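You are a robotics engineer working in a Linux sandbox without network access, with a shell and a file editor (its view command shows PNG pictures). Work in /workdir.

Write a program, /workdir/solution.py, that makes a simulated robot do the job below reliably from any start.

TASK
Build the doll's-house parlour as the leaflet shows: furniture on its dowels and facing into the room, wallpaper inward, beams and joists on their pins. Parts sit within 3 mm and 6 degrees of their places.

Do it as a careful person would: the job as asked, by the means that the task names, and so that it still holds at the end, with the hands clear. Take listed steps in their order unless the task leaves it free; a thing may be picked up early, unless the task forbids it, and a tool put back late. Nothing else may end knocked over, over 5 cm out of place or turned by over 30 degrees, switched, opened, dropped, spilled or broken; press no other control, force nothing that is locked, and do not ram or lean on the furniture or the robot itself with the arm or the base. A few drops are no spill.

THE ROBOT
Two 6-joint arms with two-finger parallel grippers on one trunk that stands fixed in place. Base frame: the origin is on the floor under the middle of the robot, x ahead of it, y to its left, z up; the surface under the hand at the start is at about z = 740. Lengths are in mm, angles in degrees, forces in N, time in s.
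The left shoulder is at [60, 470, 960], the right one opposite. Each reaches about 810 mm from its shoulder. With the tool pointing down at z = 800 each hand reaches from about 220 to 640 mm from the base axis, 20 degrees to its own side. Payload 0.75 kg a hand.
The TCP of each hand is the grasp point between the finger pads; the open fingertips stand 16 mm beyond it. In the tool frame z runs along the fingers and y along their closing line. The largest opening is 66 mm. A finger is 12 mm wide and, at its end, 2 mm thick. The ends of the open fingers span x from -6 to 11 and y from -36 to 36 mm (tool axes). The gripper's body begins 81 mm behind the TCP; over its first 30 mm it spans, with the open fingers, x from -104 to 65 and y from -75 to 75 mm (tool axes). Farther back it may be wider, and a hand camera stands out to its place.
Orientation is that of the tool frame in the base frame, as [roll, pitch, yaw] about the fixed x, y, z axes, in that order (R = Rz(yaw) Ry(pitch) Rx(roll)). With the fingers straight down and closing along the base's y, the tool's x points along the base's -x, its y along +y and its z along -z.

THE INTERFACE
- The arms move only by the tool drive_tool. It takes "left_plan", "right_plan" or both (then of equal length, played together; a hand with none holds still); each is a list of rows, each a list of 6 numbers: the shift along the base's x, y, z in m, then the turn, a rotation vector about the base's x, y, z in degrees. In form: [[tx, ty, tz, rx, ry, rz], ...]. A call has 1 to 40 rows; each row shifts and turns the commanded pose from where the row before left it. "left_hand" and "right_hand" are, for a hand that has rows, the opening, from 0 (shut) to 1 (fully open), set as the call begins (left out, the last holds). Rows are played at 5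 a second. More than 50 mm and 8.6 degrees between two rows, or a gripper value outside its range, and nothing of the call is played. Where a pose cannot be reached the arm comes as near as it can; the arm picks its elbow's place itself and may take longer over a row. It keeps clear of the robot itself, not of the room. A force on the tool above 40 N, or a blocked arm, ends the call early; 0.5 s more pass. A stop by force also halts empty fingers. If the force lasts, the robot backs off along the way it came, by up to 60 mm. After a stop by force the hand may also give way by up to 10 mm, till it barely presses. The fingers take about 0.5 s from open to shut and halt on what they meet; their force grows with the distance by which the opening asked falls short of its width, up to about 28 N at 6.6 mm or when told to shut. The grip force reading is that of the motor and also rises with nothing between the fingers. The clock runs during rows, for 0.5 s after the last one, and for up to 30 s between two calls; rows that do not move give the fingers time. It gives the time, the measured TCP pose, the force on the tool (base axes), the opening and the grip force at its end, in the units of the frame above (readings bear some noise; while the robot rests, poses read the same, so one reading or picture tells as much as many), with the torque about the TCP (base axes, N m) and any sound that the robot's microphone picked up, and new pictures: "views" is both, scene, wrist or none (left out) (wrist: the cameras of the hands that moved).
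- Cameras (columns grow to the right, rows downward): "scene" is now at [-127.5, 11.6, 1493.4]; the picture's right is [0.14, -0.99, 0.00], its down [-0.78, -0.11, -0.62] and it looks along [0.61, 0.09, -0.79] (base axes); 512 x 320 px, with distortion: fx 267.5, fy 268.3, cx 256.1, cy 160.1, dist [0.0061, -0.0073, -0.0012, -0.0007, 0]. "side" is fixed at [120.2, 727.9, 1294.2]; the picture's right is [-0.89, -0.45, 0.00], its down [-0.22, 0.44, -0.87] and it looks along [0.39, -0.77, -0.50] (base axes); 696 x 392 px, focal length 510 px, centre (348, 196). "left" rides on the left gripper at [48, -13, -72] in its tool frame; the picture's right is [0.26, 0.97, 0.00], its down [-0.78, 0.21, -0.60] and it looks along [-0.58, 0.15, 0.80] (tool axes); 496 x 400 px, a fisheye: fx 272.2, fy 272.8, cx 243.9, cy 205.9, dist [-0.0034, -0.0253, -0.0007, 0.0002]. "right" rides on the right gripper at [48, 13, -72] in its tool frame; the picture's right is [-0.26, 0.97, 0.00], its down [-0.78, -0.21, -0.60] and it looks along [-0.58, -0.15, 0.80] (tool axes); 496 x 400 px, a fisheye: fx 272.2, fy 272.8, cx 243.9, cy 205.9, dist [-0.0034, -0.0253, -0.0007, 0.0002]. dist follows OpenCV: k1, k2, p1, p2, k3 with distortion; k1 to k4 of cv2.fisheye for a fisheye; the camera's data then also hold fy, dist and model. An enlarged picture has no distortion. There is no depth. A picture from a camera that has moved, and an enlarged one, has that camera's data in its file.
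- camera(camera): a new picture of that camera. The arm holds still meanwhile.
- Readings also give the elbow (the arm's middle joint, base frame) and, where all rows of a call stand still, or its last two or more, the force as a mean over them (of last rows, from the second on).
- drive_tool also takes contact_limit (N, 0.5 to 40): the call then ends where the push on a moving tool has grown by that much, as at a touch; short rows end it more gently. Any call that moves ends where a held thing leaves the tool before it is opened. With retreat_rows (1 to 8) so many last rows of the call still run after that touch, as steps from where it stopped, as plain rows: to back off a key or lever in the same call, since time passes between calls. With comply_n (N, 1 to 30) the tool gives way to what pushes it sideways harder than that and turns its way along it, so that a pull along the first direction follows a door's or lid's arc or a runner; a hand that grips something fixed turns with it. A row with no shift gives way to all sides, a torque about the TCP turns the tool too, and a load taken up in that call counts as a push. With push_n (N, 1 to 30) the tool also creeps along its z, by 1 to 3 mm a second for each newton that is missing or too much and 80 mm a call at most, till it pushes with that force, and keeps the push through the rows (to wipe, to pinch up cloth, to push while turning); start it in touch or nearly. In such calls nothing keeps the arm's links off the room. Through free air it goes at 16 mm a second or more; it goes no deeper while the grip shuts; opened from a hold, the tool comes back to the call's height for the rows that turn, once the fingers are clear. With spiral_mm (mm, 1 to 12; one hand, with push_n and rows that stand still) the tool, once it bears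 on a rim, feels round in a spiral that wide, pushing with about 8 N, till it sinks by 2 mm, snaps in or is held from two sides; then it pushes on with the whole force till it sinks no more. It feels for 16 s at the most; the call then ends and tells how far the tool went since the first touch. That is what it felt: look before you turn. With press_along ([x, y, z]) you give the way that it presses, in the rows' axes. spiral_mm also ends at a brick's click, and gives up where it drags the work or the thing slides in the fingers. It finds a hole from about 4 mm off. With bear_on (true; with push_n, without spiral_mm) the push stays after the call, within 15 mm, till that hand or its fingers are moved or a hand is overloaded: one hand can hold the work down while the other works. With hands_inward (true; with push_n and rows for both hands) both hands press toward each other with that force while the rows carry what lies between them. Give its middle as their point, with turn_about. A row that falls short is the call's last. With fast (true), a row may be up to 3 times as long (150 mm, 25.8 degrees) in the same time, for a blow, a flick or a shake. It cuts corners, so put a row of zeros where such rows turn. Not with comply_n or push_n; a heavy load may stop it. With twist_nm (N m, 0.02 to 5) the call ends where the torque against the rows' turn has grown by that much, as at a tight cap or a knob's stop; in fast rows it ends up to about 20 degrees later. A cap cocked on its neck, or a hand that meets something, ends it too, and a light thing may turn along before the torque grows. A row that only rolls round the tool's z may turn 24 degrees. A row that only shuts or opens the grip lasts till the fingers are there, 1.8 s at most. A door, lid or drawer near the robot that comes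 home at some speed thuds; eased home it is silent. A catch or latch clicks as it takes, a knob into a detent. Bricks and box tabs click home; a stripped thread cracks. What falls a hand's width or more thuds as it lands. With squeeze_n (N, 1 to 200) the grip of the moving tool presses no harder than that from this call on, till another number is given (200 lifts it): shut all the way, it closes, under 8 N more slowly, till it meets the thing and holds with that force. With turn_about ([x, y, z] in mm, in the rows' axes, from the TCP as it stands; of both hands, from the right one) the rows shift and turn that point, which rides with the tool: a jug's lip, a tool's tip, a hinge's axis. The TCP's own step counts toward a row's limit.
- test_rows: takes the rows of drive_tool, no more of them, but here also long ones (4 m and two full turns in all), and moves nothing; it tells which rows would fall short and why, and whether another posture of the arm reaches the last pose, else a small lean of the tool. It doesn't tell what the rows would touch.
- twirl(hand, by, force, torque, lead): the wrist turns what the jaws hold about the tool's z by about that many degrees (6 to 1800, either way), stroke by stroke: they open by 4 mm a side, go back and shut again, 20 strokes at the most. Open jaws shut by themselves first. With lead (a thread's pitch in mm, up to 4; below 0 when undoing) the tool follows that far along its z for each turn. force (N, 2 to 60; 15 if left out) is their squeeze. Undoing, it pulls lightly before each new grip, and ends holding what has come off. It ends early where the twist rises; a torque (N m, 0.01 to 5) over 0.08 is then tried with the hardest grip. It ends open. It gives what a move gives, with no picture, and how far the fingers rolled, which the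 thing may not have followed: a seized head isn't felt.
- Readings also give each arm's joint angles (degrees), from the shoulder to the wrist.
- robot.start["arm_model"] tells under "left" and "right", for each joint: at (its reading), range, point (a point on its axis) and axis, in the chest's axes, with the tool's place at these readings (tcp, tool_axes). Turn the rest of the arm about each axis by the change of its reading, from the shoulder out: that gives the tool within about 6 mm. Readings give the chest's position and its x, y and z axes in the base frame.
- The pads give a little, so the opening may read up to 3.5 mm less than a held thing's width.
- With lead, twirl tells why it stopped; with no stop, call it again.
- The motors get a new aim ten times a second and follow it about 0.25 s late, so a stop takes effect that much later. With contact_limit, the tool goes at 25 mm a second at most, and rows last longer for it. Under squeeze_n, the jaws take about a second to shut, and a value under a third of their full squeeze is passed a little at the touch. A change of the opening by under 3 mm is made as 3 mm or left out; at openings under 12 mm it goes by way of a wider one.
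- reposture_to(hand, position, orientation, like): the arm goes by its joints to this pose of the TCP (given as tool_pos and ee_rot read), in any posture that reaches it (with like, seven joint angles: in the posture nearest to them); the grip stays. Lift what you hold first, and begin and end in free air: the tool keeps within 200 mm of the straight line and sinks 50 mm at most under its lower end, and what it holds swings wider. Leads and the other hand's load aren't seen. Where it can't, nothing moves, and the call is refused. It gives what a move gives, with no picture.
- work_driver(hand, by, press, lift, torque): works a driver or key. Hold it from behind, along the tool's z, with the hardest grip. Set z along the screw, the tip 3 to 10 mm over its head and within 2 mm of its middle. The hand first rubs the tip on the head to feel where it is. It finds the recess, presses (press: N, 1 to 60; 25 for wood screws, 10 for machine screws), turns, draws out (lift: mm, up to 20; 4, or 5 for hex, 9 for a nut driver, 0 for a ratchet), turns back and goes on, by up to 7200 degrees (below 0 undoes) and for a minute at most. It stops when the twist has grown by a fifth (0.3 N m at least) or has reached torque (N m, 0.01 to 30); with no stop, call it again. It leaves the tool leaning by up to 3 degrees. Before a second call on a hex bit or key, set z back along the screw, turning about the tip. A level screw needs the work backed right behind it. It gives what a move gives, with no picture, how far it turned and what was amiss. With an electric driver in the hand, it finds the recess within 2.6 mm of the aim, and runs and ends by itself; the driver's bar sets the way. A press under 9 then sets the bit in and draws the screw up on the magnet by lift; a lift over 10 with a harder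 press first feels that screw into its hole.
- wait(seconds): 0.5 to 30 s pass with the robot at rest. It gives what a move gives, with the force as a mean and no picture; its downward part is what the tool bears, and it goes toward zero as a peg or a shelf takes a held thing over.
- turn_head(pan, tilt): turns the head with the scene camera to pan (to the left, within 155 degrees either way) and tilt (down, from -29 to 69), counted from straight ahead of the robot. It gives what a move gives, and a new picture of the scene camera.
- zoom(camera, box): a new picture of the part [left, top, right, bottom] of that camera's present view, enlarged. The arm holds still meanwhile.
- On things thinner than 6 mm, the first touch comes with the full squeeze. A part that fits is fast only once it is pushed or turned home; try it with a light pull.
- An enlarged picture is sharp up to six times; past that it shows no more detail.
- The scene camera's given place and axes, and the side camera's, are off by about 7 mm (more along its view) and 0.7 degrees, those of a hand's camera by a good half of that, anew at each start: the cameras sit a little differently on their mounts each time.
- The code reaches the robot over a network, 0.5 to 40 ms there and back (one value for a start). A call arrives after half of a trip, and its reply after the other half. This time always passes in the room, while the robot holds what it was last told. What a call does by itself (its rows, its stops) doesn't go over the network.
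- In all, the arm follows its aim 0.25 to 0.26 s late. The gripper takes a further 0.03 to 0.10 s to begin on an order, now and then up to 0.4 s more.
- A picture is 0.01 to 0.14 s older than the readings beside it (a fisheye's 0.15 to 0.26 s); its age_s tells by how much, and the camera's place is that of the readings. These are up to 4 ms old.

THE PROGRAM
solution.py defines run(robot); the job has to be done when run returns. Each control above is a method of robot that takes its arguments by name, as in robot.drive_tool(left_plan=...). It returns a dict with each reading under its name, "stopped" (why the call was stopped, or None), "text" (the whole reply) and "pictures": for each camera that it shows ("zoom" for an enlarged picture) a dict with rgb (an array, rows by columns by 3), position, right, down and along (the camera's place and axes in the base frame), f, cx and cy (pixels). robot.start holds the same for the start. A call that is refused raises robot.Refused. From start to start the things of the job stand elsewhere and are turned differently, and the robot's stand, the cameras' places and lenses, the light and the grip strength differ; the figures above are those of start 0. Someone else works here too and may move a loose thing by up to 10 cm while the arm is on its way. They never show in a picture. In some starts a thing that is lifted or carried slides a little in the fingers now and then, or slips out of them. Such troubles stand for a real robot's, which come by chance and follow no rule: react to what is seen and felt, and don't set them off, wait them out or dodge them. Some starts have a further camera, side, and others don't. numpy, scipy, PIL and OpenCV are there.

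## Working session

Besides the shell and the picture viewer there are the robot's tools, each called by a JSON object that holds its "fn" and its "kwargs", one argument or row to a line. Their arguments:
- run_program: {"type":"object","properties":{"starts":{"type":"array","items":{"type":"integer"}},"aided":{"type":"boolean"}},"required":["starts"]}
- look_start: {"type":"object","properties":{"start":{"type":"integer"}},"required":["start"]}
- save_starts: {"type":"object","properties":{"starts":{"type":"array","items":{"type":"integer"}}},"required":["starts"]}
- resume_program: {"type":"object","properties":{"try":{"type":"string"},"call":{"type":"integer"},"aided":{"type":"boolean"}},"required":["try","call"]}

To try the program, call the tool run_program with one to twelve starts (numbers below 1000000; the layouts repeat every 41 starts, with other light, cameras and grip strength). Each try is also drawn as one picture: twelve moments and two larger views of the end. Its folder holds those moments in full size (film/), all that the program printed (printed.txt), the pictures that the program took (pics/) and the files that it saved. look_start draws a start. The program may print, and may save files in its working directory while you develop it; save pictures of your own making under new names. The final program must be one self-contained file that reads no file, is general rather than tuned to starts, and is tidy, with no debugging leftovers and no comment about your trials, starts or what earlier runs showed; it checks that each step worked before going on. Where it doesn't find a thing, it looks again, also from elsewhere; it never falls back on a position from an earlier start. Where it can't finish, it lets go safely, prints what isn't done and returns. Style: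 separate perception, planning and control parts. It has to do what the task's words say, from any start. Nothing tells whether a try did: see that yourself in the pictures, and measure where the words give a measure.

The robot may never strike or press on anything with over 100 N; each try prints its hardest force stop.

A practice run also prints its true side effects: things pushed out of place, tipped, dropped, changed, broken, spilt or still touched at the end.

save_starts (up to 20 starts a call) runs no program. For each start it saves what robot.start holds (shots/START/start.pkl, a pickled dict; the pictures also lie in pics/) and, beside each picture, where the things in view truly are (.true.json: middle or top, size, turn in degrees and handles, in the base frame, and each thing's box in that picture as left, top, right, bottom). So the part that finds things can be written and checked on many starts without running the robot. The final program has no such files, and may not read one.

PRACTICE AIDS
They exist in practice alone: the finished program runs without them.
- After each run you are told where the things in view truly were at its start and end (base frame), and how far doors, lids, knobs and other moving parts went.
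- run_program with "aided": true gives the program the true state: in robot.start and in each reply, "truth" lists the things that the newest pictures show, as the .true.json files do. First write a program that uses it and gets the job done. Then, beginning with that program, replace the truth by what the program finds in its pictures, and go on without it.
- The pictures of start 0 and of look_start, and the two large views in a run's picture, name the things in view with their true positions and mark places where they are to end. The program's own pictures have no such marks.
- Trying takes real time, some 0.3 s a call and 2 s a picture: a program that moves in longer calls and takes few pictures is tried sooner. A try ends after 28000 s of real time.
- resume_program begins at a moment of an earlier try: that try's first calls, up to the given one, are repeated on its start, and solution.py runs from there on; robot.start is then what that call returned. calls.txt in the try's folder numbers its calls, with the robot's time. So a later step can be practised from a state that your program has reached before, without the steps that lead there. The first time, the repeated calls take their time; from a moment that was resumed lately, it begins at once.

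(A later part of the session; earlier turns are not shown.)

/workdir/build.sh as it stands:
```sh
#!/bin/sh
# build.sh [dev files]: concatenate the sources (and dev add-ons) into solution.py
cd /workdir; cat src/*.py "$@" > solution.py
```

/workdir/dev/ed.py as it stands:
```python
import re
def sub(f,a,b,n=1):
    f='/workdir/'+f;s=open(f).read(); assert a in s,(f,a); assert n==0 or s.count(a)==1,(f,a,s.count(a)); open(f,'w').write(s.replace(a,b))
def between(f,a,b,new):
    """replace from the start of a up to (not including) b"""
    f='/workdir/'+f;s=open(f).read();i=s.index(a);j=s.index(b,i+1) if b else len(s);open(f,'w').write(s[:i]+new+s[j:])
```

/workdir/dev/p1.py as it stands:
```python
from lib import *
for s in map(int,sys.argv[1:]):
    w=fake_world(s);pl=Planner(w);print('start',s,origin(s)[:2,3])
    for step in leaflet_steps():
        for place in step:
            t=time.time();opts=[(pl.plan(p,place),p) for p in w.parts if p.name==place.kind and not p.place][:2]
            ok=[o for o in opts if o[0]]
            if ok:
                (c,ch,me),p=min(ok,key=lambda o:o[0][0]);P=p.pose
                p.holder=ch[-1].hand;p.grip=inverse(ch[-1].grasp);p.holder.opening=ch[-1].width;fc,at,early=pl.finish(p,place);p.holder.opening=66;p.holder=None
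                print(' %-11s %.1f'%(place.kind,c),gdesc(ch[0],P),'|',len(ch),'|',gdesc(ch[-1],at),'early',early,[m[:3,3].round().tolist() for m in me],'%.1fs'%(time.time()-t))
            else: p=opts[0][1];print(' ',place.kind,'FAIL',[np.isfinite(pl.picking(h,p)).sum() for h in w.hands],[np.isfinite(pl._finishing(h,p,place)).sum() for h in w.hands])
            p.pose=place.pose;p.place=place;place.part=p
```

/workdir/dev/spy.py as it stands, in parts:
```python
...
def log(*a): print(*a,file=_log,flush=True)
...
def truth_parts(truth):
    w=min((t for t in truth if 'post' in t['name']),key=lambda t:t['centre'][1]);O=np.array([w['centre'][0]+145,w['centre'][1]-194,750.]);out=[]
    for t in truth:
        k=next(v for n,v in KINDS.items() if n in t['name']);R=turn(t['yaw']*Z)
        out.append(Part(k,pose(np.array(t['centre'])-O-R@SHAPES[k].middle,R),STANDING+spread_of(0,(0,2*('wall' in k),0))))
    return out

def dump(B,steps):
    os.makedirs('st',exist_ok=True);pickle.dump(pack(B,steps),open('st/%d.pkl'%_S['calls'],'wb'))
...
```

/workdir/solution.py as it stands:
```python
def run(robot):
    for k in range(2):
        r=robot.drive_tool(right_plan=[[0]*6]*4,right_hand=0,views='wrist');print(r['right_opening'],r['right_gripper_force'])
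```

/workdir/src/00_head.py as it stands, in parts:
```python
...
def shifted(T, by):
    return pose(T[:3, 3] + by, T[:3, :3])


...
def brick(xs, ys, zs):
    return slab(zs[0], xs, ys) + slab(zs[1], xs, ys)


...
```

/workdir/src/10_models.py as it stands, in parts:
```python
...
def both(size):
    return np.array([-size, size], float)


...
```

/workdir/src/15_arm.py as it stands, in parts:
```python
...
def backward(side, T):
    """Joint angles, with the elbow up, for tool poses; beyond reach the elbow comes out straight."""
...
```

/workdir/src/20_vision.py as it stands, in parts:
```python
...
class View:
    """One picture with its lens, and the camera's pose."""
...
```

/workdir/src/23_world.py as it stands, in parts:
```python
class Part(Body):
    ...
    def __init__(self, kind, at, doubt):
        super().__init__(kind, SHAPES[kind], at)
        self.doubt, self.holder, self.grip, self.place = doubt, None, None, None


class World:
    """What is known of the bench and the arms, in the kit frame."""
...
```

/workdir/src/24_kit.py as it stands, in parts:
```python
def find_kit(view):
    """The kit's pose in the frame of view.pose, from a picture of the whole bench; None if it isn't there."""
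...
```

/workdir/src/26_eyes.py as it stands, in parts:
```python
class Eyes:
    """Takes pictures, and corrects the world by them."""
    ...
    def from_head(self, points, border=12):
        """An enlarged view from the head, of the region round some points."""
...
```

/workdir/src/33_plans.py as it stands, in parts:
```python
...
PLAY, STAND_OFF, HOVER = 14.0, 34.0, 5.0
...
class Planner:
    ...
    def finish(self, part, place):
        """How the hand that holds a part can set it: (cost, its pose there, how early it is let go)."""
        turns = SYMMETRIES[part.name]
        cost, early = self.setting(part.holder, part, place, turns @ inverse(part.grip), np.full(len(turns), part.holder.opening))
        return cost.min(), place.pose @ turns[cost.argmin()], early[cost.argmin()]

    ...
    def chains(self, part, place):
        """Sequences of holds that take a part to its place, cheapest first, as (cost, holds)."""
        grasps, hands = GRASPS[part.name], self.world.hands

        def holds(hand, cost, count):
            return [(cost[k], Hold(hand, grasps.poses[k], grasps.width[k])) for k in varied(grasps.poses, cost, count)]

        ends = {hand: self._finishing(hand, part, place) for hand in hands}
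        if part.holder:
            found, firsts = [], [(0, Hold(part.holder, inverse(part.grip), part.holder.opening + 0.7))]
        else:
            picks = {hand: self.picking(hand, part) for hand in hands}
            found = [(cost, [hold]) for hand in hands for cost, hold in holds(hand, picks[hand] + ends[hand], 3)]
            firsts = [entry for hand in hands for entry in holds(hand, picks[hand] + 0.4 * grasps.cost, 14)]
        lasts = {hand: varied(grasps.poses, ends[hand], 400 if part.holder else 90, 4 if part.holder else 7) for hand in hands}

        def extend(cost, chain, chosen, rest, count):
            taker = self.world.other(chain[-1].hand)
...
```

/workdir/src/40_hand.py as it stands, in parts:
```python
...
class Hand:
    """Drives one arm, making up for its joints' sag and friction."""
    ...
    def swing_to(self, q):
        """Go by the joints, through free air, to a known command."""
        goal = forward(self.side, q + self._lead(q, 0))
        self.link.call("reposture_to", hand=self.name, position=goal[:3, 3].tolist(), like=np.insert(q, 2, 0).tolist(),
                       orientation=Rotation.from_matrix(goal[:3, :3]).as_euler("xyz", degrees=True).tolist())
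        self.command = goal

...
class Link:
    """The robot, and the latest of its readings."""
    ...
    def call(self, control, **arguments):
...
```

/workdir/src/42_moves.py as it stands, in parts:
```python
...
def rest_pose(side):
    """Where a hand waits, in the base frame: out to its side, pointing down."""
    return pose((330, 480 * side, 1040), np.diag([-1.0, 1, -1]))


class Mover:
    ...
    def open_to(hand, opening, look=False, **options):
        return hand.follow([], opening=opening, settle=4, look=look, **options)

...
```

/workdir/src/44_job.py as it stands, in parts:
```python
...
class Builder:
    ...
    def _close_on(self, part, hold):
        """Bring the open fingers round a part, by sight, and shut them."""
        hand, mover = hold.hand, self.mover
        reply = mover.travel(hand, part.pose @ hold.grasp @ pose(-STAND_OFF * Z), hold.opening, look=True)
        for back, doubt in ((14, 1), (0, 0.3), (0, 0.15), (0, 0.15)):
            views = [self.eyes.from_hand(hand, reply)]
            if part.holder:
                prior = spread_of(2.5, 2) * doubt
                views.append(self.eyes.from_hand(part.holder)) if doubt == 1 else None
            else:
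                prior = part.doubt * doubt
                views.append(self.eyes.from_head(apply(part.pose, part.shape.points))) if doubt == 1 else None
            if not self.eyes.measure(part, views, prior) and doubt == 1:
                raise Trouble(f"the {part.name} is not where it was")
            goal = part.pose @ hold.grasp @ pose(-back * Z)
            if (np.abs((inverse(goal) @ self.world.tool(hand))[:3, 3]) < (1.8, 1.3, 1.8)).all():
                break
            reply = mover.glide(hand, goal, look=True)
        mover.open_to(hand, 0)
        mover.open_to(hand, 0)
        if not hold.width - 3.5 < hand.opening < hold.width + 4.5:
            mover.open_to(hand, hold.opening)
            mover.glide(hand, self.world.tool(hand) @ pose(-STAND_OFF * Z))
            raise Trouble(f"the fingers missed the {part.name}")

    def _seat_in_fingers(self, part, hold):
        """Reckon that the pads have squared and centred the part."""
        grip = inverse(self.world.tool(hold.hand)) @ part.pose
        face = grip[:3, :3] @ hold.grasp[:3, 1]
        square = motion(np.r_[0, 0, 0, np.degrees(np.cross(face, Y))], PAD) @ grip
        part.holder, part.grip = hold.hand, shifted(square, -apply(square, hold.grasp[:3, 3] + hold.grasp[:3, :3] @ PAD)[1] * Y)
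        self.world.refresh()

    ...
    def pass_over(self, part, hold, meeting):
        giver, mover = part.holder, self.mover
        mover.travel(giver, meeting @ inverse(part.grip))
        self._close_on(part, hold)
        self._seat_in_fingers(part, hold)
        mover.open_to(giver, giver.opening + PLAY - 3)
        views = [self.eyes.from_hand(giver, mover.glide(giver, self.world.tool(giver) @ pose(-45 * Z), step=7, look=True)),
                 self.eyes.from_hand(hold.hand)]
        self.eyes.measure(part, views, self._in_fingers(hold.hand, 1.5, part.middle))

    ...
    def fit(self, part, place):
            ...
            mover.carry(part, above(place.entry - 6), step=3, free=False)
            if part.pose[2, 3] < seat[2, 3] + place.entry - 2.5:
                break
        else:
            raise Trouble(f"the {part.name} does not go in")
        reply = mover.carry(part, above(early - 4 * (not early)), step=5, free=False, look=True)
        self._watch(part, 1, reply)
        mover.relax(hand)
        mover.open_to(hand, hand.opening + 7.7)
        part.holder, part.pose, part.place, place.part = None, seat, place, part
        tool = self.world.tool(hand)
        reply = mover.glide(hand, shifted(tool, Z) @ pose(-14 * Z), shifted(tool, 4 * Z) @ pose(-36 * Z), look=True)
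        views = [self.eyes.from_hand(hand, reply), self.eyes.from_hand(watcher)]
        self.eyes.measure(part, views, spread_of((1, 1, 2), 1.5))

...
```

```bash
cd /workdir; python - <<'E'
import sys;sys.path.insert(0,'dev')
from ed import *
sub('src/44_job.py','hold.width - 3.5 < hand.opening','hold.width - 5 < hand.opening')
sub('src/44_job.py','''        part.holder, part.grip = hold.hand, shifted(''','''        part.width = hold.width
        part.holder, part.grip = hold.hand, shifted(''')
sub('src/44_job.py','mover.open_to(hand, hand.opening + 7.7)','mover.open_to(hand, part.width + 7)')
sub('src/44_job.py','mover.open_to(giver, giver.opening + PLAY - 3)','mover.open_to(giver, width + PLAY - 4)')
sub('src/44_job.py','giver, mover = part.holder, self.mover','giver, width, mover = part.holder, part.width, self.mover')
sub('src/23_world.py','self.doubt, self.holder, self.grip, self.place = doubt, None, None, None','self.doubt, self.holder, self.grip, self.width, self.place = doubt, None, None, None, None')
sub('src/33_plans.py','np.full(len(turns), part.holder.opening))','np.full(len(turns), part.width))')
sub('src/33_plans.py','part.holder.opening + 0.7))','part.width))')
E
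cat > dev/res.sh <<'E'
#!/bin/sh
cd /workdir; echo "$(basename runs/$1_*) $2" > dev/resume.txt; ./build.sh dev/spy.py dev/state.py dev/x4.py
E
cat > dev/lg.sh <<'E'
#!/bin/sh
cd /workdir; cat runs/$1_*/log.txt | cut -c1-190 | grep -v "^  File\|^    ~\|^    r=f" | sed 's/np.float64//g; s/  */ /g; s/\[ /[/g; s/ \]/]/g'
E
chmod +x dev/*.sh; dev/res.sh 019 94
```

```text
(no output)
```

{"fn": "resume_program", "kwargs": {
  "try": "019_start24",
  "call": 94,
  "aided": true
}}

```text
start 24: the program ran to its end; ended at 994 s after 431 calls; force stops 0; side effects: none; picture: runs/021_start24/film.png
truly, at the start (base frame, mm): model fireplace middle [346.0, -299.0, 776.0], turned 102.0 degrees; model dresser middle [361.0, -440.0, 789.0], turned 173.0 degrees; model longcase clock middle [418.0, -432.0, 792.0], turned -90.0 degrees; round model table middle [334.0, -216.0, 766.0], turned -37.0 degrees; model armchair middle [408.0, -326.0, 772.0], turned -171.0 degrees; slotted corner post middle [365.0, 270.0, 819.0], turned -90.0 degrees; slotted corner post middle [365.0, 218.0, 819.0], turned -90.0 degrees; slotted corner post middle [365.0, 166.0, 819.0], turned -90.0 degrees; slotted corner post middle [365.0, 114.0, 819.0], turned -90.0 degrees; long wall panel middle [606.0, 192.0, 804.0], turned -90.0 degrees; window wall panel middle [537.0, 192.0, 804.0], turned -90.0 degrees; door wall panel middle [463.0, 192.0, 804.0], turned -90.0 degrees; long ceiling beam middle [612.0, -355.0, 767.0], turned -90.0 degrees; pale ceiling joist middle [516.0, -356.0, 762.0], turned -90.0 degrees; long ceiling beam middle [564.0, -355.0, 767.0], turned -90.0 degrees; pale ceiling joist middle [474.0, -355.0, 762.0], turned -90.0 degrees
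truly, at the end (base frame, mm): model fireplace middle [562.0, -79.0, 794.0], turned -90.0 degrees; model dresser middle [563.0, -18.0, 807.0], turned -90.0 degrees; model longcase clock middle [563.0, -142.0, 810.0], turned -91.0 degrees; round model table middle [493.0, -47.0, 784.0], turned 163.0 degrees; model armchair middle [497.0, -121.0, 790.0], turned -125.0 degrees; slotted corner post middle [576.0, 21.0, 823.0], turned 0.0 degrees; slotted corner post middle [446.0, 21.0, 823.0], turned -2.0 degrees; slotted corner post middle [576.0, -179.0, 823.0], turned -91.0 degrees; slotted corner post middle [446.0, -179.0, 823.0], turned -90.0 degrees; long wall panel middle [575.0, -79.0, 822.0], turned -90.0 degrees; window wall panel middle [512.0, 21.0, 822.0], turned 0.0 degrees; door wall panel middle [511.0, -179.0, 822.0], turned 180.0 degrees; long ceiling beam middle [576.0, -79.0, 888.0], turned -90.0 degrees; pale ceiling joist middle [511.0, -43.0, 893.0], turned 180.0 degrees; long ceiling beam middle [446.0, -79.0, 887.0], turned -90.0 degrees; pale ceiling joist middle [511.0, -115.0, 893.0], turned 180.0 degrees
```

```bash
cd /workdir; dev/lg.sh 021 | grep -v "look\|open\|travel" | grep "PART\|plan\|FITTED\|TEXT\|closed\|fit " | cut -c1-170
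```

```text
 plan table ((4.8), ['r w42 at[0 0 26] tilt20 az-127']) 1.9s
PART table c94
 plan table ((4.8), ['r w42 at[0 0 26] tilt20 az-127']) 2.1s
 closed right 42.0 38.4 c101
 fit table [-18. 32. 18.] c102
 FITTED table [0.46 0.46 0.12] lean 0.5 t 239 c124
 plan armchair ((0.6), ['r w34 at[0 0 19] tilt0 az99']) 0.7s
PART armchair c124
 plan armchair ((0.6), ['r w34 at[0 0 19] tilt0 az99']) 0.3s
 closed right 33.6 32.9 c132
 fit armchair [-14. -42. 18.] c133
 FITTED armchair [-0.27 -0.36 -0.18] lean 0.7 t 291 c156
 plan post ((0.9), ['l w18 at[0 0 100] tilt70 az-90']) 1.0s
 plan post ((0.9), ['l w18 at[0 0 100] tilt70 az0']) 1.0s
 plan post ((0.9), ['l w18 at[0 0 100] tilt70 az0']) 1.4s
 plan post ((0.9), ['l w18 at[0 0 100] tilt70 az0']) 1.2s
PART post c156
 plan post ((0.9), ['l w18 at[0 0 100] tilt70 az-90']) 1.0s
 closed left 17.5 17.1 c162
 fit post [65. 100. 18.] c163
 FITTED post [-0.13 0.04 -0.1] lean 0.2 t 392 c215
 plan post ((3.9), ['l w18 at[0 0 55] tilt80 az0', 'r w18 at[0 0 92] tilt60 az-180']) 1.2s
 plan post ((1.1), ['r w18 at[0 0 100] tilt50 az90']) 1.3s
 plan post ((0.1), ['r w18 at[0 0 48] tilt40 az90']) 1.2s
PART post c215
 plan post ((1.1), ['r w18 at[0 0 100] tilt50 az90']) 1.2s
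 closed right 17.5 17.1 c222
 fit post [65. -100. 18.] c223
 FITTED post [0.22 0.08 0.13] lean 0.1 t 468 c260
 plan post ((0.1), ['l w18 at[0 0 48] tilt20 az-180']) 1.5s
 plan post ((0.1), ['l w18 at[0 0 48] tilt20 az-180']) 1.6s
PART post c260
 plan post ((0.1), ['l w18 at[0 0 48] tilt20 az-180']) 1.3s
 closed left 17.5 17.1 c266
 fit post [-65. 100. 18.] c267
 FITTED post [-0.02 0.51 -0.05] lean 0.6 t 515 c286
 plan post ((0.1), ['r w18 at[0 0 55] tilt30 az90']) 1.3s
PART post c286
 plan post ((0.1), ['r w18 at[0 0 55] tilt30 az90']) 1.2s
 closed right 17.5 17.1 c293
 fit post [-65. -100. 18.] c294
 FITTED post [-0.21 0.41 -1.07] lean 0.2 t 562 c311
 plan long wall ((6.1), ['l w4 at[-26 0 99] tilt70 az-90', 'r w4 at[13 0 99] tilt50 az90']) 2.0s
PART long wall c311
 plan long wall ((6.1), ['l w4 at[-26 0 99] tilt70 az-90', 'r w4 at[13 0 99] tilt50 az90']) 1.5s
 closed left 4.0 3.1 c318
 plan long wall ((5.4), ['l w4 at[-26 0 98] tilt69 az-91', 'r w4 at[13 0 99] tilt50 az90']) 1.2s
 closed right 4.0 4.3 c327
 fit long wall [65. 0. 18.] c330
 FITTED long wall [-0.15 -0.62 0.16] lean 0.1 t 648 c349
 plan window wall ((2.6), ['l w4 at[0 0 105] tilt40 az-90']) 2.5s
PART window wall c349
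 plan window wall ((2.6), ['l w4 at[0 0 105] tilt40 az-90']) 1.7s
 closed left 4.0 2.8 c355
 fit window wall [0. 100. 18.] c356
 FITTED window wall [1. -0.05 -0.73] lean 0.1 t 694 c374
 plan door wall ((4.4), ['l w4 at[-40 0 47] tilt70 az-90', 'r w4 at[0 0 99] tilt30 az-0']) 2.5s
PART door wall c374
 plan door wall ((4.4), ['l w4 at[-40 0 47] tilt70 az-90', 'r w4 at[0 0 99] tilt30 az-0']) 2.0s
 closed left 4.0 2.8 c382
 plan door wall ((3.9), ['l w4 at[-41 0 47] tilt70 az-89', 'r w4 at[0 0 99] tilt20 az-0']) 1.5s
 closed right 4.0 2.8 c390
 fit door wall [0. -100. 18.] c393
 FITTED door wall [0.39 0.9 -1.26] lean 0.3 t 783 c414
 plan beam ((4.8), ['r w18 at[10 0 8] tilt40 az90']) 1.1s
 plan beam ((4.8), ['r w18 at[10 0 8] tilt40 az90']) 1.2s
PART beam c414
 plan beam ((4.8), ['r w18 at[10 0 8] tilt40 az90']) 1.0s
 closed right 18.0 17.1 c421
 fit beam [65. 0. 128.] c422
 FITTED beam [0.29 0.11 -0.48] lean 0.4 t 827 c439
 plan beam ((4.3), ['r w18 at[10 0 8] tilt0 az-90']) 1.3s
PART beam c439
 plan beam ((4.3), ['r w18 at[10 0 8] tilt0 az-90']) 1.5s
 closed right 18.0 17.1 c446
 fit beam [-65. 0. 128.] c447
 FITTED beam [0.23 0.44 -0.21] lean 0.1 t 876 c468
 plan joist ((4.8), ['r w13 at[-8 0 8] tilt40 az90']) 2.4s
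 plan joist ((4.8), ['r w13 at[-8 0 8] tilt40 az90']) 1.9s
PART joist c468
 plan joist ((4.8), ['r w13 at[-8 0 8] tilt40 az90']) 2.1s
 closed right 13.0 11.8 c474
 fit joist [0. 36. 137.5] c475
 FITTED joist [0.26 0.77 0.54] lean 0.3 t 927 c493
 plan joist ((4.8), ['r w13 at[-8 0 8] tilt40 az90']) 2.0s
PART joist c493
 plan joist ((4.8), ['r w13 at[-8 0 8] tilt40 az90']) 2.1s
 closed right 13.0 11.8 c501
 fit joist [0. -36. 137.5] c502
 FITTED joist [0.29 0.5 -0.03] lean 0.5 t 983 c523
```

View /workdir/runs/021_start24/film.png

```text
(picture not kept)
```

```bash
cd /workdir; dev/lg.sh 021 | sed -n '/fit post \[65. 100/,/FITTED/p' | cut -c1-150; dev/lg.sh 021 | sed -n '/PART long wall/,/FITTED/p' | cut -c1-150
```

```text
 fit post [65. 100. 18.] c163
 look l [-0.98 -1.06 0.08 -0.41 0.15 0.1] sd [0.8 1.03 0.92 0.2 0.15 0.2]
 travel l err [0.59 0.5 -1.31 0.18 0.19 -0.05] q [55. 56. 59. -85. 50. -74.] t 330 c166
 look l [-0.53 -0.95 -0.07 0.03 -0.06 -0.12] sd [0.68 0.75 0.79 0.23 0.17 0.19]
 measure#20 post d [7.27 0.02 -0.68 0.09 -4.11 0.08] ('sh 0.50', [86, 13]) [0.68 0.32 1.06 0.21 0.27 0.48] at [72.11 99.89 39.92] lean 4.0 yaw -0.1
 travel r err [-0.97 0.46 0.7 -0.13 0.05 0.24] q [25. 46. 60. 43. 63. -75.] t 335 c168
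 look l [-0.12 -0.02 0.07 0.02 -0.07 -0.] sd [0.66 0.72 0.72 0.22 0.16 0.17]
 measure#21 post d [0.32 0.09 0.65 -0.09 -0.35 0.19] ('sh 0.47', [89, 59, 12]) [0.26 0.26 0.4 0.18 0.17 0.44] at [72.5 100.29 41.06] lean 4.4 yaw 0.1
 glide l by [0.1 0.1 -7.2] err [1.31 2.55 -3.61 0.22 0.2 -0.1] F [2.9 -2.6 -2.1] op 17.1
 look l [-0.16 -0.09 -0.16 0.01 -0.01 -0.] sd [0.63 0.68 0.72 0.21 0.16 0.16]
 measure#22 post d [-0.2 -0.3 -0.37 -0.19 0.19 0.07] ('sh 0.44', [92, 22, 9]) [0.26 0.25 0.42 0.19 0.21 0.42] at [65.63 102.56 28.83] lean 0.4 yaw -0.
 glide l by [-1.3 -2.5 3.1] err [0.29 2.53 -0.88 0.22 0.05 0.37] F [1.5 -1.3 0.] op 17.1
 glide l by [-0.3 -2.5 0.9] err [0.32 -1.07 3.11 -0.29 -0.19 0.09] F [2. -2.2 -2.1] op 17.1
 glide l by [-0.3 1.1 -3.1] err [-0.22 -0.52 1.22 -0.01 -0.06 -0.06] F [2.3 -2.4 -1.6] op 17.1
 glide l by [0.2 0.5 -10.2] err [-0.47 0.38 3.87 -0.02 0.01 -0.22] F [0.2 0.3 -0.7] op 17.1
 glide l by [0.5 -0.4 6.1] err [-0.02 0.53 4.51 -0.5 -0.07 0.14] F [-1.2 0.1 0.] op 17.1
 glide l by [0. -0.5 -14.5] err [0.69 -0.73 5.54 -0.39 -0.51 -0.17] F [0.8 -1.4 -0.2] op 17.1
 glide l by [-0.7 0.7 4.5] err [-0.15 0.28 0.35 -0.05 0.06 -0.01] F [0. 1.1 -1.3] op 17.1
 glide l by [0.1 -0.3 -10.4] err [1.06 -1.14 5.12 -0.24 -0.4 -0.03] F [0.5 -1.2 0.9] op 17.1
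 glide l by [-1.1 1.1 4.9] err [-0.5 0.28 -1.85 0.21 0.36 -0.13] F [-0.5 -0.5 -0.9] op 17.1
 look l [0.05 -0.46 0.01 0.01 -0.03 -0.08] sd [0.63 0.68 0.74 0.21 0.16 0.16]
 measure#23 post d [0.26 0.13 -0.03 0.04 -0.16 -0.1] ('sh 0.48', [95, 30, 10]) [0.25 0.25 0.42 0.19 0.19 0.42] at [64.23 100.31 31.1] lean 0.3 yaw -0.
 glide l by [0.5 0.1 0.9] err [0.31 0.2 1.77 0.04 -0.09 0.1] F [0.1 -1.1 -1.1] op 17.1
 glide l by [-0.3 -0.2 -10.8] err [0.56 -0.3 5.01 -0.23 -0.29 -0.16] F [1.1 -2. 0.9] op 17.1
 glide l by [-0.6 0.3 5.] err [0.48 0.74 1.09 -0.03 -0.34 0.16] F [1.2 -0.8 -0.5] op 17.1
 glide l by [-0.5 -0.7 -2.1] err [-0.57 -0.25 0.32 -0.12 0.26 -0.1] F [2.1 -1.1 -1.] op 17.1
 glide l by [0.6 0.3 -0.3] err [0.44 -0.31 2.47 -0.53 -0.5 0.01] F [2.1 -2.1 -1.1] op 17.1
 glide l by [-0.4 0.3 -2.5] err [-0.35 -0.07 0.6 -0.13 0.12 -0.06] F [0.4 -0.1 -0.7] op 17.1
 glide l by [0.3 0.1 -9.6] err [0.8 -1.38 5.53 -0.48 -0.25 -0.05] F [2.6 -3.9 0.3] op 17.1
 glide l by [-0.8 1.4 4.5] err [-0.78 0.31 -1.95 -0.03 0.3 -0.17] F [2.9 -4.9 -1.1] op 17.1
 glide l by [0.8 -0.3 1.] err [-0.54 0.99 -0.27 -0.1 0.16 0.12] F [0.2 -1.9 -1.7] op 17.1
 glide l by [0.5 -1. 0.3] err [0.55 -0.09 3.31 0.1 -0.18 -0.05] F [0.1 1.2 0.4] op 17.1
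 glide l by [-0.5 0.1 -3.3] err [0.56 -0.18 2.92 -0.46 -0.13 0.1] F [1.2 -1.7 -1.5] op 17.1
 glide l by [-0.6 0.2 -2.9] err [0.16 -0.07 1.03 -0.14 -0.06 -0.03] F [2. -1.5 -0.9] op 17.1
 glide l by [-0.2 0.1 -10.] err [1.75 -1.86 5.7 -0.4 -0.66 -0.15] F [3.4 -5.8 0.8] op 17.1
 glide l by [-1.8 1.9 4.3] err [0. 0.15 -0.97 0.04 0.06 -0.05] F [-0.2 -0.2 -1.5] op 17.1
 look l [0.34 1.07 0.01 -0.03 0.03 0.19] sd [0.63 0.68 0.76 0.21 0.16 0.16]
 measure#24 post d [-0.61 -0.04 -0.18 0.19 0.32 0.22] ('sh 0.45', [91, 26, 9]) [0.25 0.25 0.44 0.19 0.2 0.44] at [64.57 101.22 31.85] lean 0.5 yaw 0.4
 glide l by [-0.3 -0.8 0.1] err [0.2 -0.57 0.51 -0.1 -0. -0.14] F [-1.3 0.9 -0.7] op 17.1
 glide l by [-0.2 0.6 -0.5] err [0.17 1.29 -0.28 0.18 0.09 0.18] F [-1.2 2.1 -0.8] op 17.1
 glide l by [-0.2 -1.3 0.3] err [1.44 -2.1 4.2 -0.39 -0.32 -0.15] F [1.7 -3.1 -0.2] op 17.1
 glide l by [-1.4 2.1 -4.2] err [-0.35 0.47 -1.59 0.11 0.13 -0.04] F [0.2 -0.9 -0.9] op 17.1
 glide l by [0.3 -0.5 -7.4] err [1.08 -0.45 4.9 -0.08 -0.46 0.03] F [0.2 0.8 1.5] op 17.1
 glide l by [-1.1 0.4 5.1] err [0.52 -0.13 -0.41 -0.05 -0.04 0.13] F [1.5 -1.9 -1.2] op 17.1
 glide l by [-0.5 0.1 -9.6] err [1.35 0.25 2.44 -0.11 -0.18 0.07] F [1.1 -1.6 -0.5] op 17.1
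 glide l by [-1.3 -0.3 -11.4] err [0.99 0.71 3.55 -0.16 -0.24 0.04] F [0.6 -0.3 -0.3] op 17.1
 look l [-0.31 -1.05 -0.02 0. -0.03 -0.14] sd [0.63 0.64 0.74 0.21 0.17 0.16]
 measure#25 post d [-1.63 0.51 0.06 0.18 1.02 -0.14] ('sh 0.53', [100, 19, 14]) [0.26 0.23 0.47 0.2 0.22 0.43] at [64.52 99.88 17.63] lean 0.8 yaw -0.
 open l 24.5 -> 24.8 grip 0.0 F [0.4 -0.2 -0.1]
 glide l by [-32.9 0.4 18.5] err [0.75 0.57 1. -0.06 -0.03 0.3] F [-0.1 -0.5 -2.1] op 24.8
 look l [0.22 -0.62 0.87 0.03 -0.18 -0.09] sd [0.59 0.66 0.56 0.2 0.15 0.13]
 measure#26 post d [-0.13 0.04 -0.1 0.17 0.01 -0.52] ('sh 0.46', [114, 36]) [0.25 0.32 0.46 0.24 0.22 0.48] at [64.87 100.04 17.9] lean 0.2 yaw -0.5
 FITTED post [-0.13 0.04 -0.1] lean 0.2 t 392 c215
PART long wall c311
 plan long wall ((6.1), ['l w4 at[-26 0 99] tilt70 az-90', 'r w4 at[13 0 99] tilt50 az90']) 1.5s
 travel l err [4.87 3.47 2.18 -0. -0.18 0.32] q [3. 57. 59. 71. 78. -113.] t 572 c312
 look l [0.96 -0.52 1.4 -0.31 0.13 0.27] sd [0.49 0.99 0.65 0.1 0.17 0.11]
 measure#52 long wall d [-2.08 -0.17 0.14 0.07 2.19 0.06] ('sh 0.71', [150, 319]) [0.29 0.24 0.31 0.15 0.16 0.13] at [94.68 271.83 0.34] lean 2.2 yaw 
 glide l by [-3.8 -22.1 -10.3] err [0.75 0.44 -0.87 -0.2 0.27 -0.06] F [-2. 0.4 -0.6] op 18.0
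 look l [0.34 0.07 -0.17 0.02 -0.03 0.08] sd [0.44 0.93 0.61 0.09 0.17 0.1]
 measure#53 long wall d [-0.62 -0.42 0.05 0.85 0.41 0.18] ('sh 0.65', [272]) [0.31 0.92 0.31 0.2 0.21 0.16] at [94.06 271.42 0.39] lean 2.8 yaw -89.8
 glide l by [-1.2 -15.6 -3.3] err [1.76 -0.52 4.49 0. -0.47 -0.27] F [-2. 0.3 -0.1] op 18.0
 look l [0.1 -0.03 0.05 -0.02 -0.02 0.03] sd [0.43 0.88 0.59 0.09 0.16 0.09]
 measure#54 long wall d [0.27 -0.08 -0.18 -0.34 -0.08 -0.24] ('sh 0.56', [228]) [0.31 0.7 0.24 0.17 0.2 0.16] at [94.33 271.34 0.21] lean 2.6 yaw -90.
 glide l by [-1.6 1.1 -4.9] err [-0.88 -1.36 -1.18 -0.05 0.17 -0.41] F [-3. 0.9 0.5] op 18.0
 look l [0.2 -0.07 0.06 -0.02 -0.05 0.05] sd [0.38 0.85 0.56 0.08 0.15 0.09]
 measure#55 long wall d [-0.56 -1.02 0.18 0.05 0.17 0.4] ('sh 0.66', [283]) [0.27 0.69 0.23 0.16 0.19 0.15] at [93.77 270.32 0.39] lean 2.8 yaw -89.6
 open l 0 -> 3.1 grip 29.7 F [-4.9 0.9 0.]
 open l 0 -> 3.1 grip 29.7 F [-2.7 -0.8 -0.9]
 closed left 4.0 3.1 c318
 glide l by [0.1 3.7 29.4] err [-0.46 -0.59 -4.43 0.08 0.1 -0.06] F [5.2 -0.8 -1.8] op 3.1
 plan long wall ((5.4), ['l w4 at[-26 0 98] tilt69 az-91', 'r w4 at[13 0 99] tilt50 az90']) 1.2s
 travel l err [-0.92 0.34 -0.79 0.19 0.12 -0.05] q [65. 43. 60. -2. 30. -10.] t 593 c320
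 look r [-1.53 -0.1 -0.9 -0.1 0.22 0.44] sd [0.59 0.49 0.58 0.07 0.12 0.07]
 travel r err [0.25 1.16 0.99 -0.05 -0.11 -0.07] q [11. 26. 115. 74. 82. 34.] t 599 c322
 look r [-0.42 -0.18 -0.6 -0.05 0.06 0.11] sd [0.54 0.42 0.53 0.07 0.12 0.06]
 look l [0.4 0.34 -0.36 -0.02 -0.03 0.02] sd [0.4 0.62 0.58 0.08 0.09 0.08]
 measure#56 long wall d [-0.64 2.72 -2.41 -0.58 -0.04 -0.3] ('sh 0.73', [198, 319]) [0.32 0.56 0.66 0.18 0.14 0.11] at [-149.71 -47.21 72.57] lean 25.
 glide r by [-5.7 21.6 -7.5] err [-1.54 0.57 -0.88 -0.1 0.01 0.13] F [0.4 -0.2 -1.] op 18.0
 look r [-0.08 0.1 0.29 0.06 -0. -0.03] sd [0.5 0.45 0.53 0.07 0.11 0.06]
 measure#57 long wall d [-0.09 0.09 -1.21 0.71 0.35 -0.08] ('sh 0.67', [251]) [0.4 0.75 1.15 0.47 0.22 0.14] at [-149.9 -47.14 71.45] lean 25.8 yaw -6
 glide r by [-1.7 11.3 -5.2] err [-0.63 0.48 1.31 -0.07 0.05 0.1] F [-1.2 0. 0.8] op 18.0
 look r [0.08 0.11 -0.28 -0.05 -0.01 -0.02] sd [0.48 0.43 0.52 0.07 0.11 0.06]
 measure#58 long wall d [0.13 -0.19 -0.62 -0.11 -0.15 -0.01] ('sh 0.68', [267]) [0.39 0.69 0.84 0.48 0.24 0.14] at [-149.77 -47.4 70.93] lean 25.6 yaw
 open r 0 -> 4.3 grip 30.3 F [-0.9 0.6 -1.]
 open r 0 -> 4.3 grip 29.2 F [0.2 -0.3 0.7]
 closed right 4.0 4.3 c327
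 open l 14.0 -> 13.9 grip 0.0 F [0. 1.7 0.3]
 glide l by [-14. 29.3 31.1] err [0.95 -0.42 0.18 -0.26 -0.44 -0.05] F [0.6 -1.8 -0.4] op 13.9
 look l [0.07 -0.61 0.22 -0.09 -0.07 0.01] sd [0.45 0.5 0.59 0.08 0.09 0.08]
 look r [-0.05 -0.02 0.1 0.02 0.02 0.02] sd [0.49 0.47 0.49 0.07 0.1 0.06]
 measure#59 long wall d [3.93 0.17 1.59 0.27 -1.82 -1.16] ('sh 0.72', [258, 187]) [0.4 0.76 0.77 0.36 0.21 0.13] at [-146.42 -47.39 72.89] lean 25.9 y
 fit long wall [65. 0. 18.] c330
 look r [-1.68 -0.83 -1.58 -0.19 0.46 0.19] sd [0.58 0.62 0.65 0.07 0.1 0.08]
 travel r err [1.55 0.57 -1.38 0.03 0.13 -0.09] q [24. 50. 38. 46. 76. 110.] t 625 c333
 look r [0.34 -0.18 -0.17 0.01 0. -0.] sd [0.53 0.57 0.61 0.07 0.1 0.08]
 measure#60 long wall d [1.76 1.72 5.15 -0.37 -0.99 -0.03] ('sh 0.67', [148, 329]) [0.32 0.63 0.56 0.17 0.15 0.13] at [68.45 2.17 144.62] lean 0.9 yaw
 travel l err [-2.51 -2.85 0.47 -0.12 -0.08 -0.39] q [59. 33. 63. -27. 47. 46.] t 631 c335
 look r [0.53 -0.08 -0.14 0.04 -0.01 -0.07] sd [0.52 0.54 0.58 0.07 0.09 0.07]
 look l [-0.33 0.39 -0.2 0.06 0.08 0.04] sd [0.58 0.5 0.5 0.06 0.08 0.08]
 measure#61 long wall d [0.4 0.33 -0.78 0.02 -0.14 -0.01] ('sh 0.69', [153, 307, 234]) [0.31 0.42 0.32 0.12 0.14 0.12] at [69.26 2.44 143.52] lean 1.0
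 glide r by [-2.5 -2.9 -11.6] err [-0.33 0.57 0.85 -0.01 -0.21 0.17] F [-0.6 0. 0.2] op 4.3
 look r [0.55 0. -0.18 0.03 -0.06 -0.08] sd [0.5 0.52 0.56 0.07 0.09 0.07]
 look l [0.11 0.06 0.08 0. 0.01 0.03] sd [0.56 0.48 0.47 0.06 0.08 0.08]
 measure#62 long wall d [-0.25 -0.14 -0.29 -0.2 0.1 -0.15] ('sh 0.67', [176, 302, 226]) [0.3 0.34 0.3 0.12 0.14 0.12] at [65.39 0.48 132.4] lean 0.2 y
 glide r by [-0.1 -0.8 -10.5] err [-0.2 0.08 2.17 0.06 -0.09 0.35] F [-3.9 -1.8 -1.1] op 4.3
 glide r by [0.2 -0.1 -110.2] err [0.56 -0.34 4.86 0.25 -0.2 0.17] F [0.6 -0.2 1.1] op 4.3
 look l [0.16 -0.08 0.05 -0. 0. 0.01] sd [0.56 0.47 0.46 0.06 0.08 0.09]
 measure#63 long wall d [-0.01 -0.93 -0.6 -0.31 -0.01 -0.23] ('sh 0.60', [139, 129, 79]) [0.22 0.3 0.32 0.18 0.18 0.14] at [65.21 -0.84 18.45] lean 0.
 open r 11.0 -> 11.2 grip 0.0 F [-2.9 -2. -0.2]
 glide r by [1.8 -28.2 26.3] err [0.74 -0.31 -0.09 0.12 -0.24 0.16] F [4.7 0.9 -0.3] op 11.2
 look l [0.17 -0.02 -0.08 -0. 0.01 0.01] sd [0.54 0.46 0.44 0.06 0.08 0.08]
 measure#64 long wall d [-0.15 -0.62 0.16 -0.06 0.02 0.03] ('sh 0.60', [206, 163]) [0.24 0.36 0.46 0.21 0.2 0.13] at [64.85 -0.62 18.16] lean 0.1 yaw 
 FITTED long wall [-0.15 -0.62 0.16] lean 0.1 t 648 c349
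```

```bash
cd /workdir/dev; sed -i 's/p.holder.opening=ch\[-1\].width;/p.width=ch[-1].width;/; s/p.holder.opening=66;//' p1.py; export OMP_NUM_THREADS=1 OPENBLAS_NUM_THREADS=1; (python p1.py 0 4 6 1 16 7 9 13 26 > /tmp/pa.txt 2>&1 &  python p1.py 5 10 15 22 21 19 20 3 28 > /tmp/pb.txt 2>&1; wait); cat /tmp/pa.txt /tmp/pb.txt | grep "start\|FAIL" | sed 's/np.int64//g' | tr '\n' ' ' | sed 's/start/\nstart/g'
```

```text
start 0 [560.  20.]   dresser FAIL [(0), (1503)] [(160), (0)]   beam FAIL [(0), (0)] [(2162), (1764)] 
start 4 [560.  20.]   dresser FAIL [(0), (2418)] [(160), (0)]   beam FAIL [(0), (0)] [(2162), (1764)] 
start 6 [560. -80.]   beam FAIL [(0), (0)] [(1160), (2826)] 
start 1 [ 560. -130.]   long wall FAIL [(0), (0)] [(0), (423)]   beam FAIL [(0), (0)] [(724), (2920)] 
start 16 [560. -30.]   dresser FAIL [(0), (2218)] [(79), (0)]   beam FAIL [(0), (0)] [(1666), (2272)] 
start 7 [610. -30.]   fireplace FAIL [(281), (1444)] [(0), (0)]   dresser FAIL [(0), (2726)] [(0), (0)]   long wall FAIL [(0), (0)] [(0), (0)]   beam FAIL [(0), (0)] [(0), (0)]   beam FAIL [(0), (0)] [(1184), (1752)] 
start 9 [610.  20.]   fireplace FAIL [(422), (690)] [(0), (0)]   dresser FAIL [(0), (1382)] [(79), (0)]   clock FAIL [(0), (462)] [(0), (0)]   long wall FAIL [(0), (0)] [(0), (0)]   beam FAIL [(0), (0)] [(0), (0)]   beam FAIL [(0), (0)] [(1648), (1266)] 
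start 13 [510.  20.]   dresser FAIL [(0), (1685)] [(556), (0)] 
start 26 [460. -30.] 
start 5 [560.  20.]   fireplace FAIL [(8), (756)] [(17), (0)]   dresser FAIL [(0), (2986)] [(160), (0)]   beam FAIL [(0), (0)] [(2162), (1764)] 
start 10 [560.  20.]   beam FAIL [(0), (0)] [(2162), (1764)] 
start 15 [560. -80.]   beam FAIL [(0), (0)] [(1160), (2826)] 
start 22 [560. -80.]   beam FAIL [(0), (0)] [(1160), (2826)] 
start 21 [560.  20.]   fireplace FAIL [(126), (1117)] [(17), (0)]   beam FAIL [(0), (0)] [(2162), (1764)] 
start 19 [610.  20.]   fireplace FAIL [(794), (1050)] [(0), (0)]   dresser FAIL [(0), (1424)] [(79), (0)]   clock FAIL [(0), (417)] [(0), (0)]   long wall FAIL [(0), (0)] [(0), (0)]   beam FAIL [(0), (0)] [(0), (0)]   beam FAIL [(0), (0)] [(1648), (1266)] 
start 20 [510.  20.]   dresser FAIL [(0), (1636)] [(556), (0)] 
start 3 [ 460. -130.] 
start 28 [510. -80.] 
```

```bash
cd /workdir; cat > dev/x5.py <<'E'
def run(robot):
    link=Link(robot);hands=[Hand(link,n) for n in SIDES]
    for h in hands: link.listeners.append(h.read)
    for h in hands: h.swing_to(backward(h.side,rest_pose(h.side)))
    link.call('wait',seconds=2)
    r=link.call('turn_head',pan=0,tilt=46);v=View(r['pictures']['scene']);K=find_kit(v)
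    w=World(K,hands);e=Eyes(link,w,v);out={'scene':r,'zooms':[]}
    link.listeners.clear()
    def z(pts):
        e.from_head(np.array(pts,float));out['zooms'].append(_S['last'])
    for ys in ((-650,-100),(-270,270),(100,650)): z(brick((-240,150),ys,(0,60)))
    for p in truth_parts(r['truth']):
        if p.name in('fireplace','dresser','clock','armchair','table'): z(p.middle+np.array(brick(both(40),both(40),both(30))))
    z(brick((-50,120),(-390,-160),(0,20)));z(brick((-165,100),(175,370),(0,120)))
    pickle.dump(out,open('survey.pkl','wb'))
E
./build.sh dev/spy.py dev/state.py dev/x5.py
```

```text
(no output)
```

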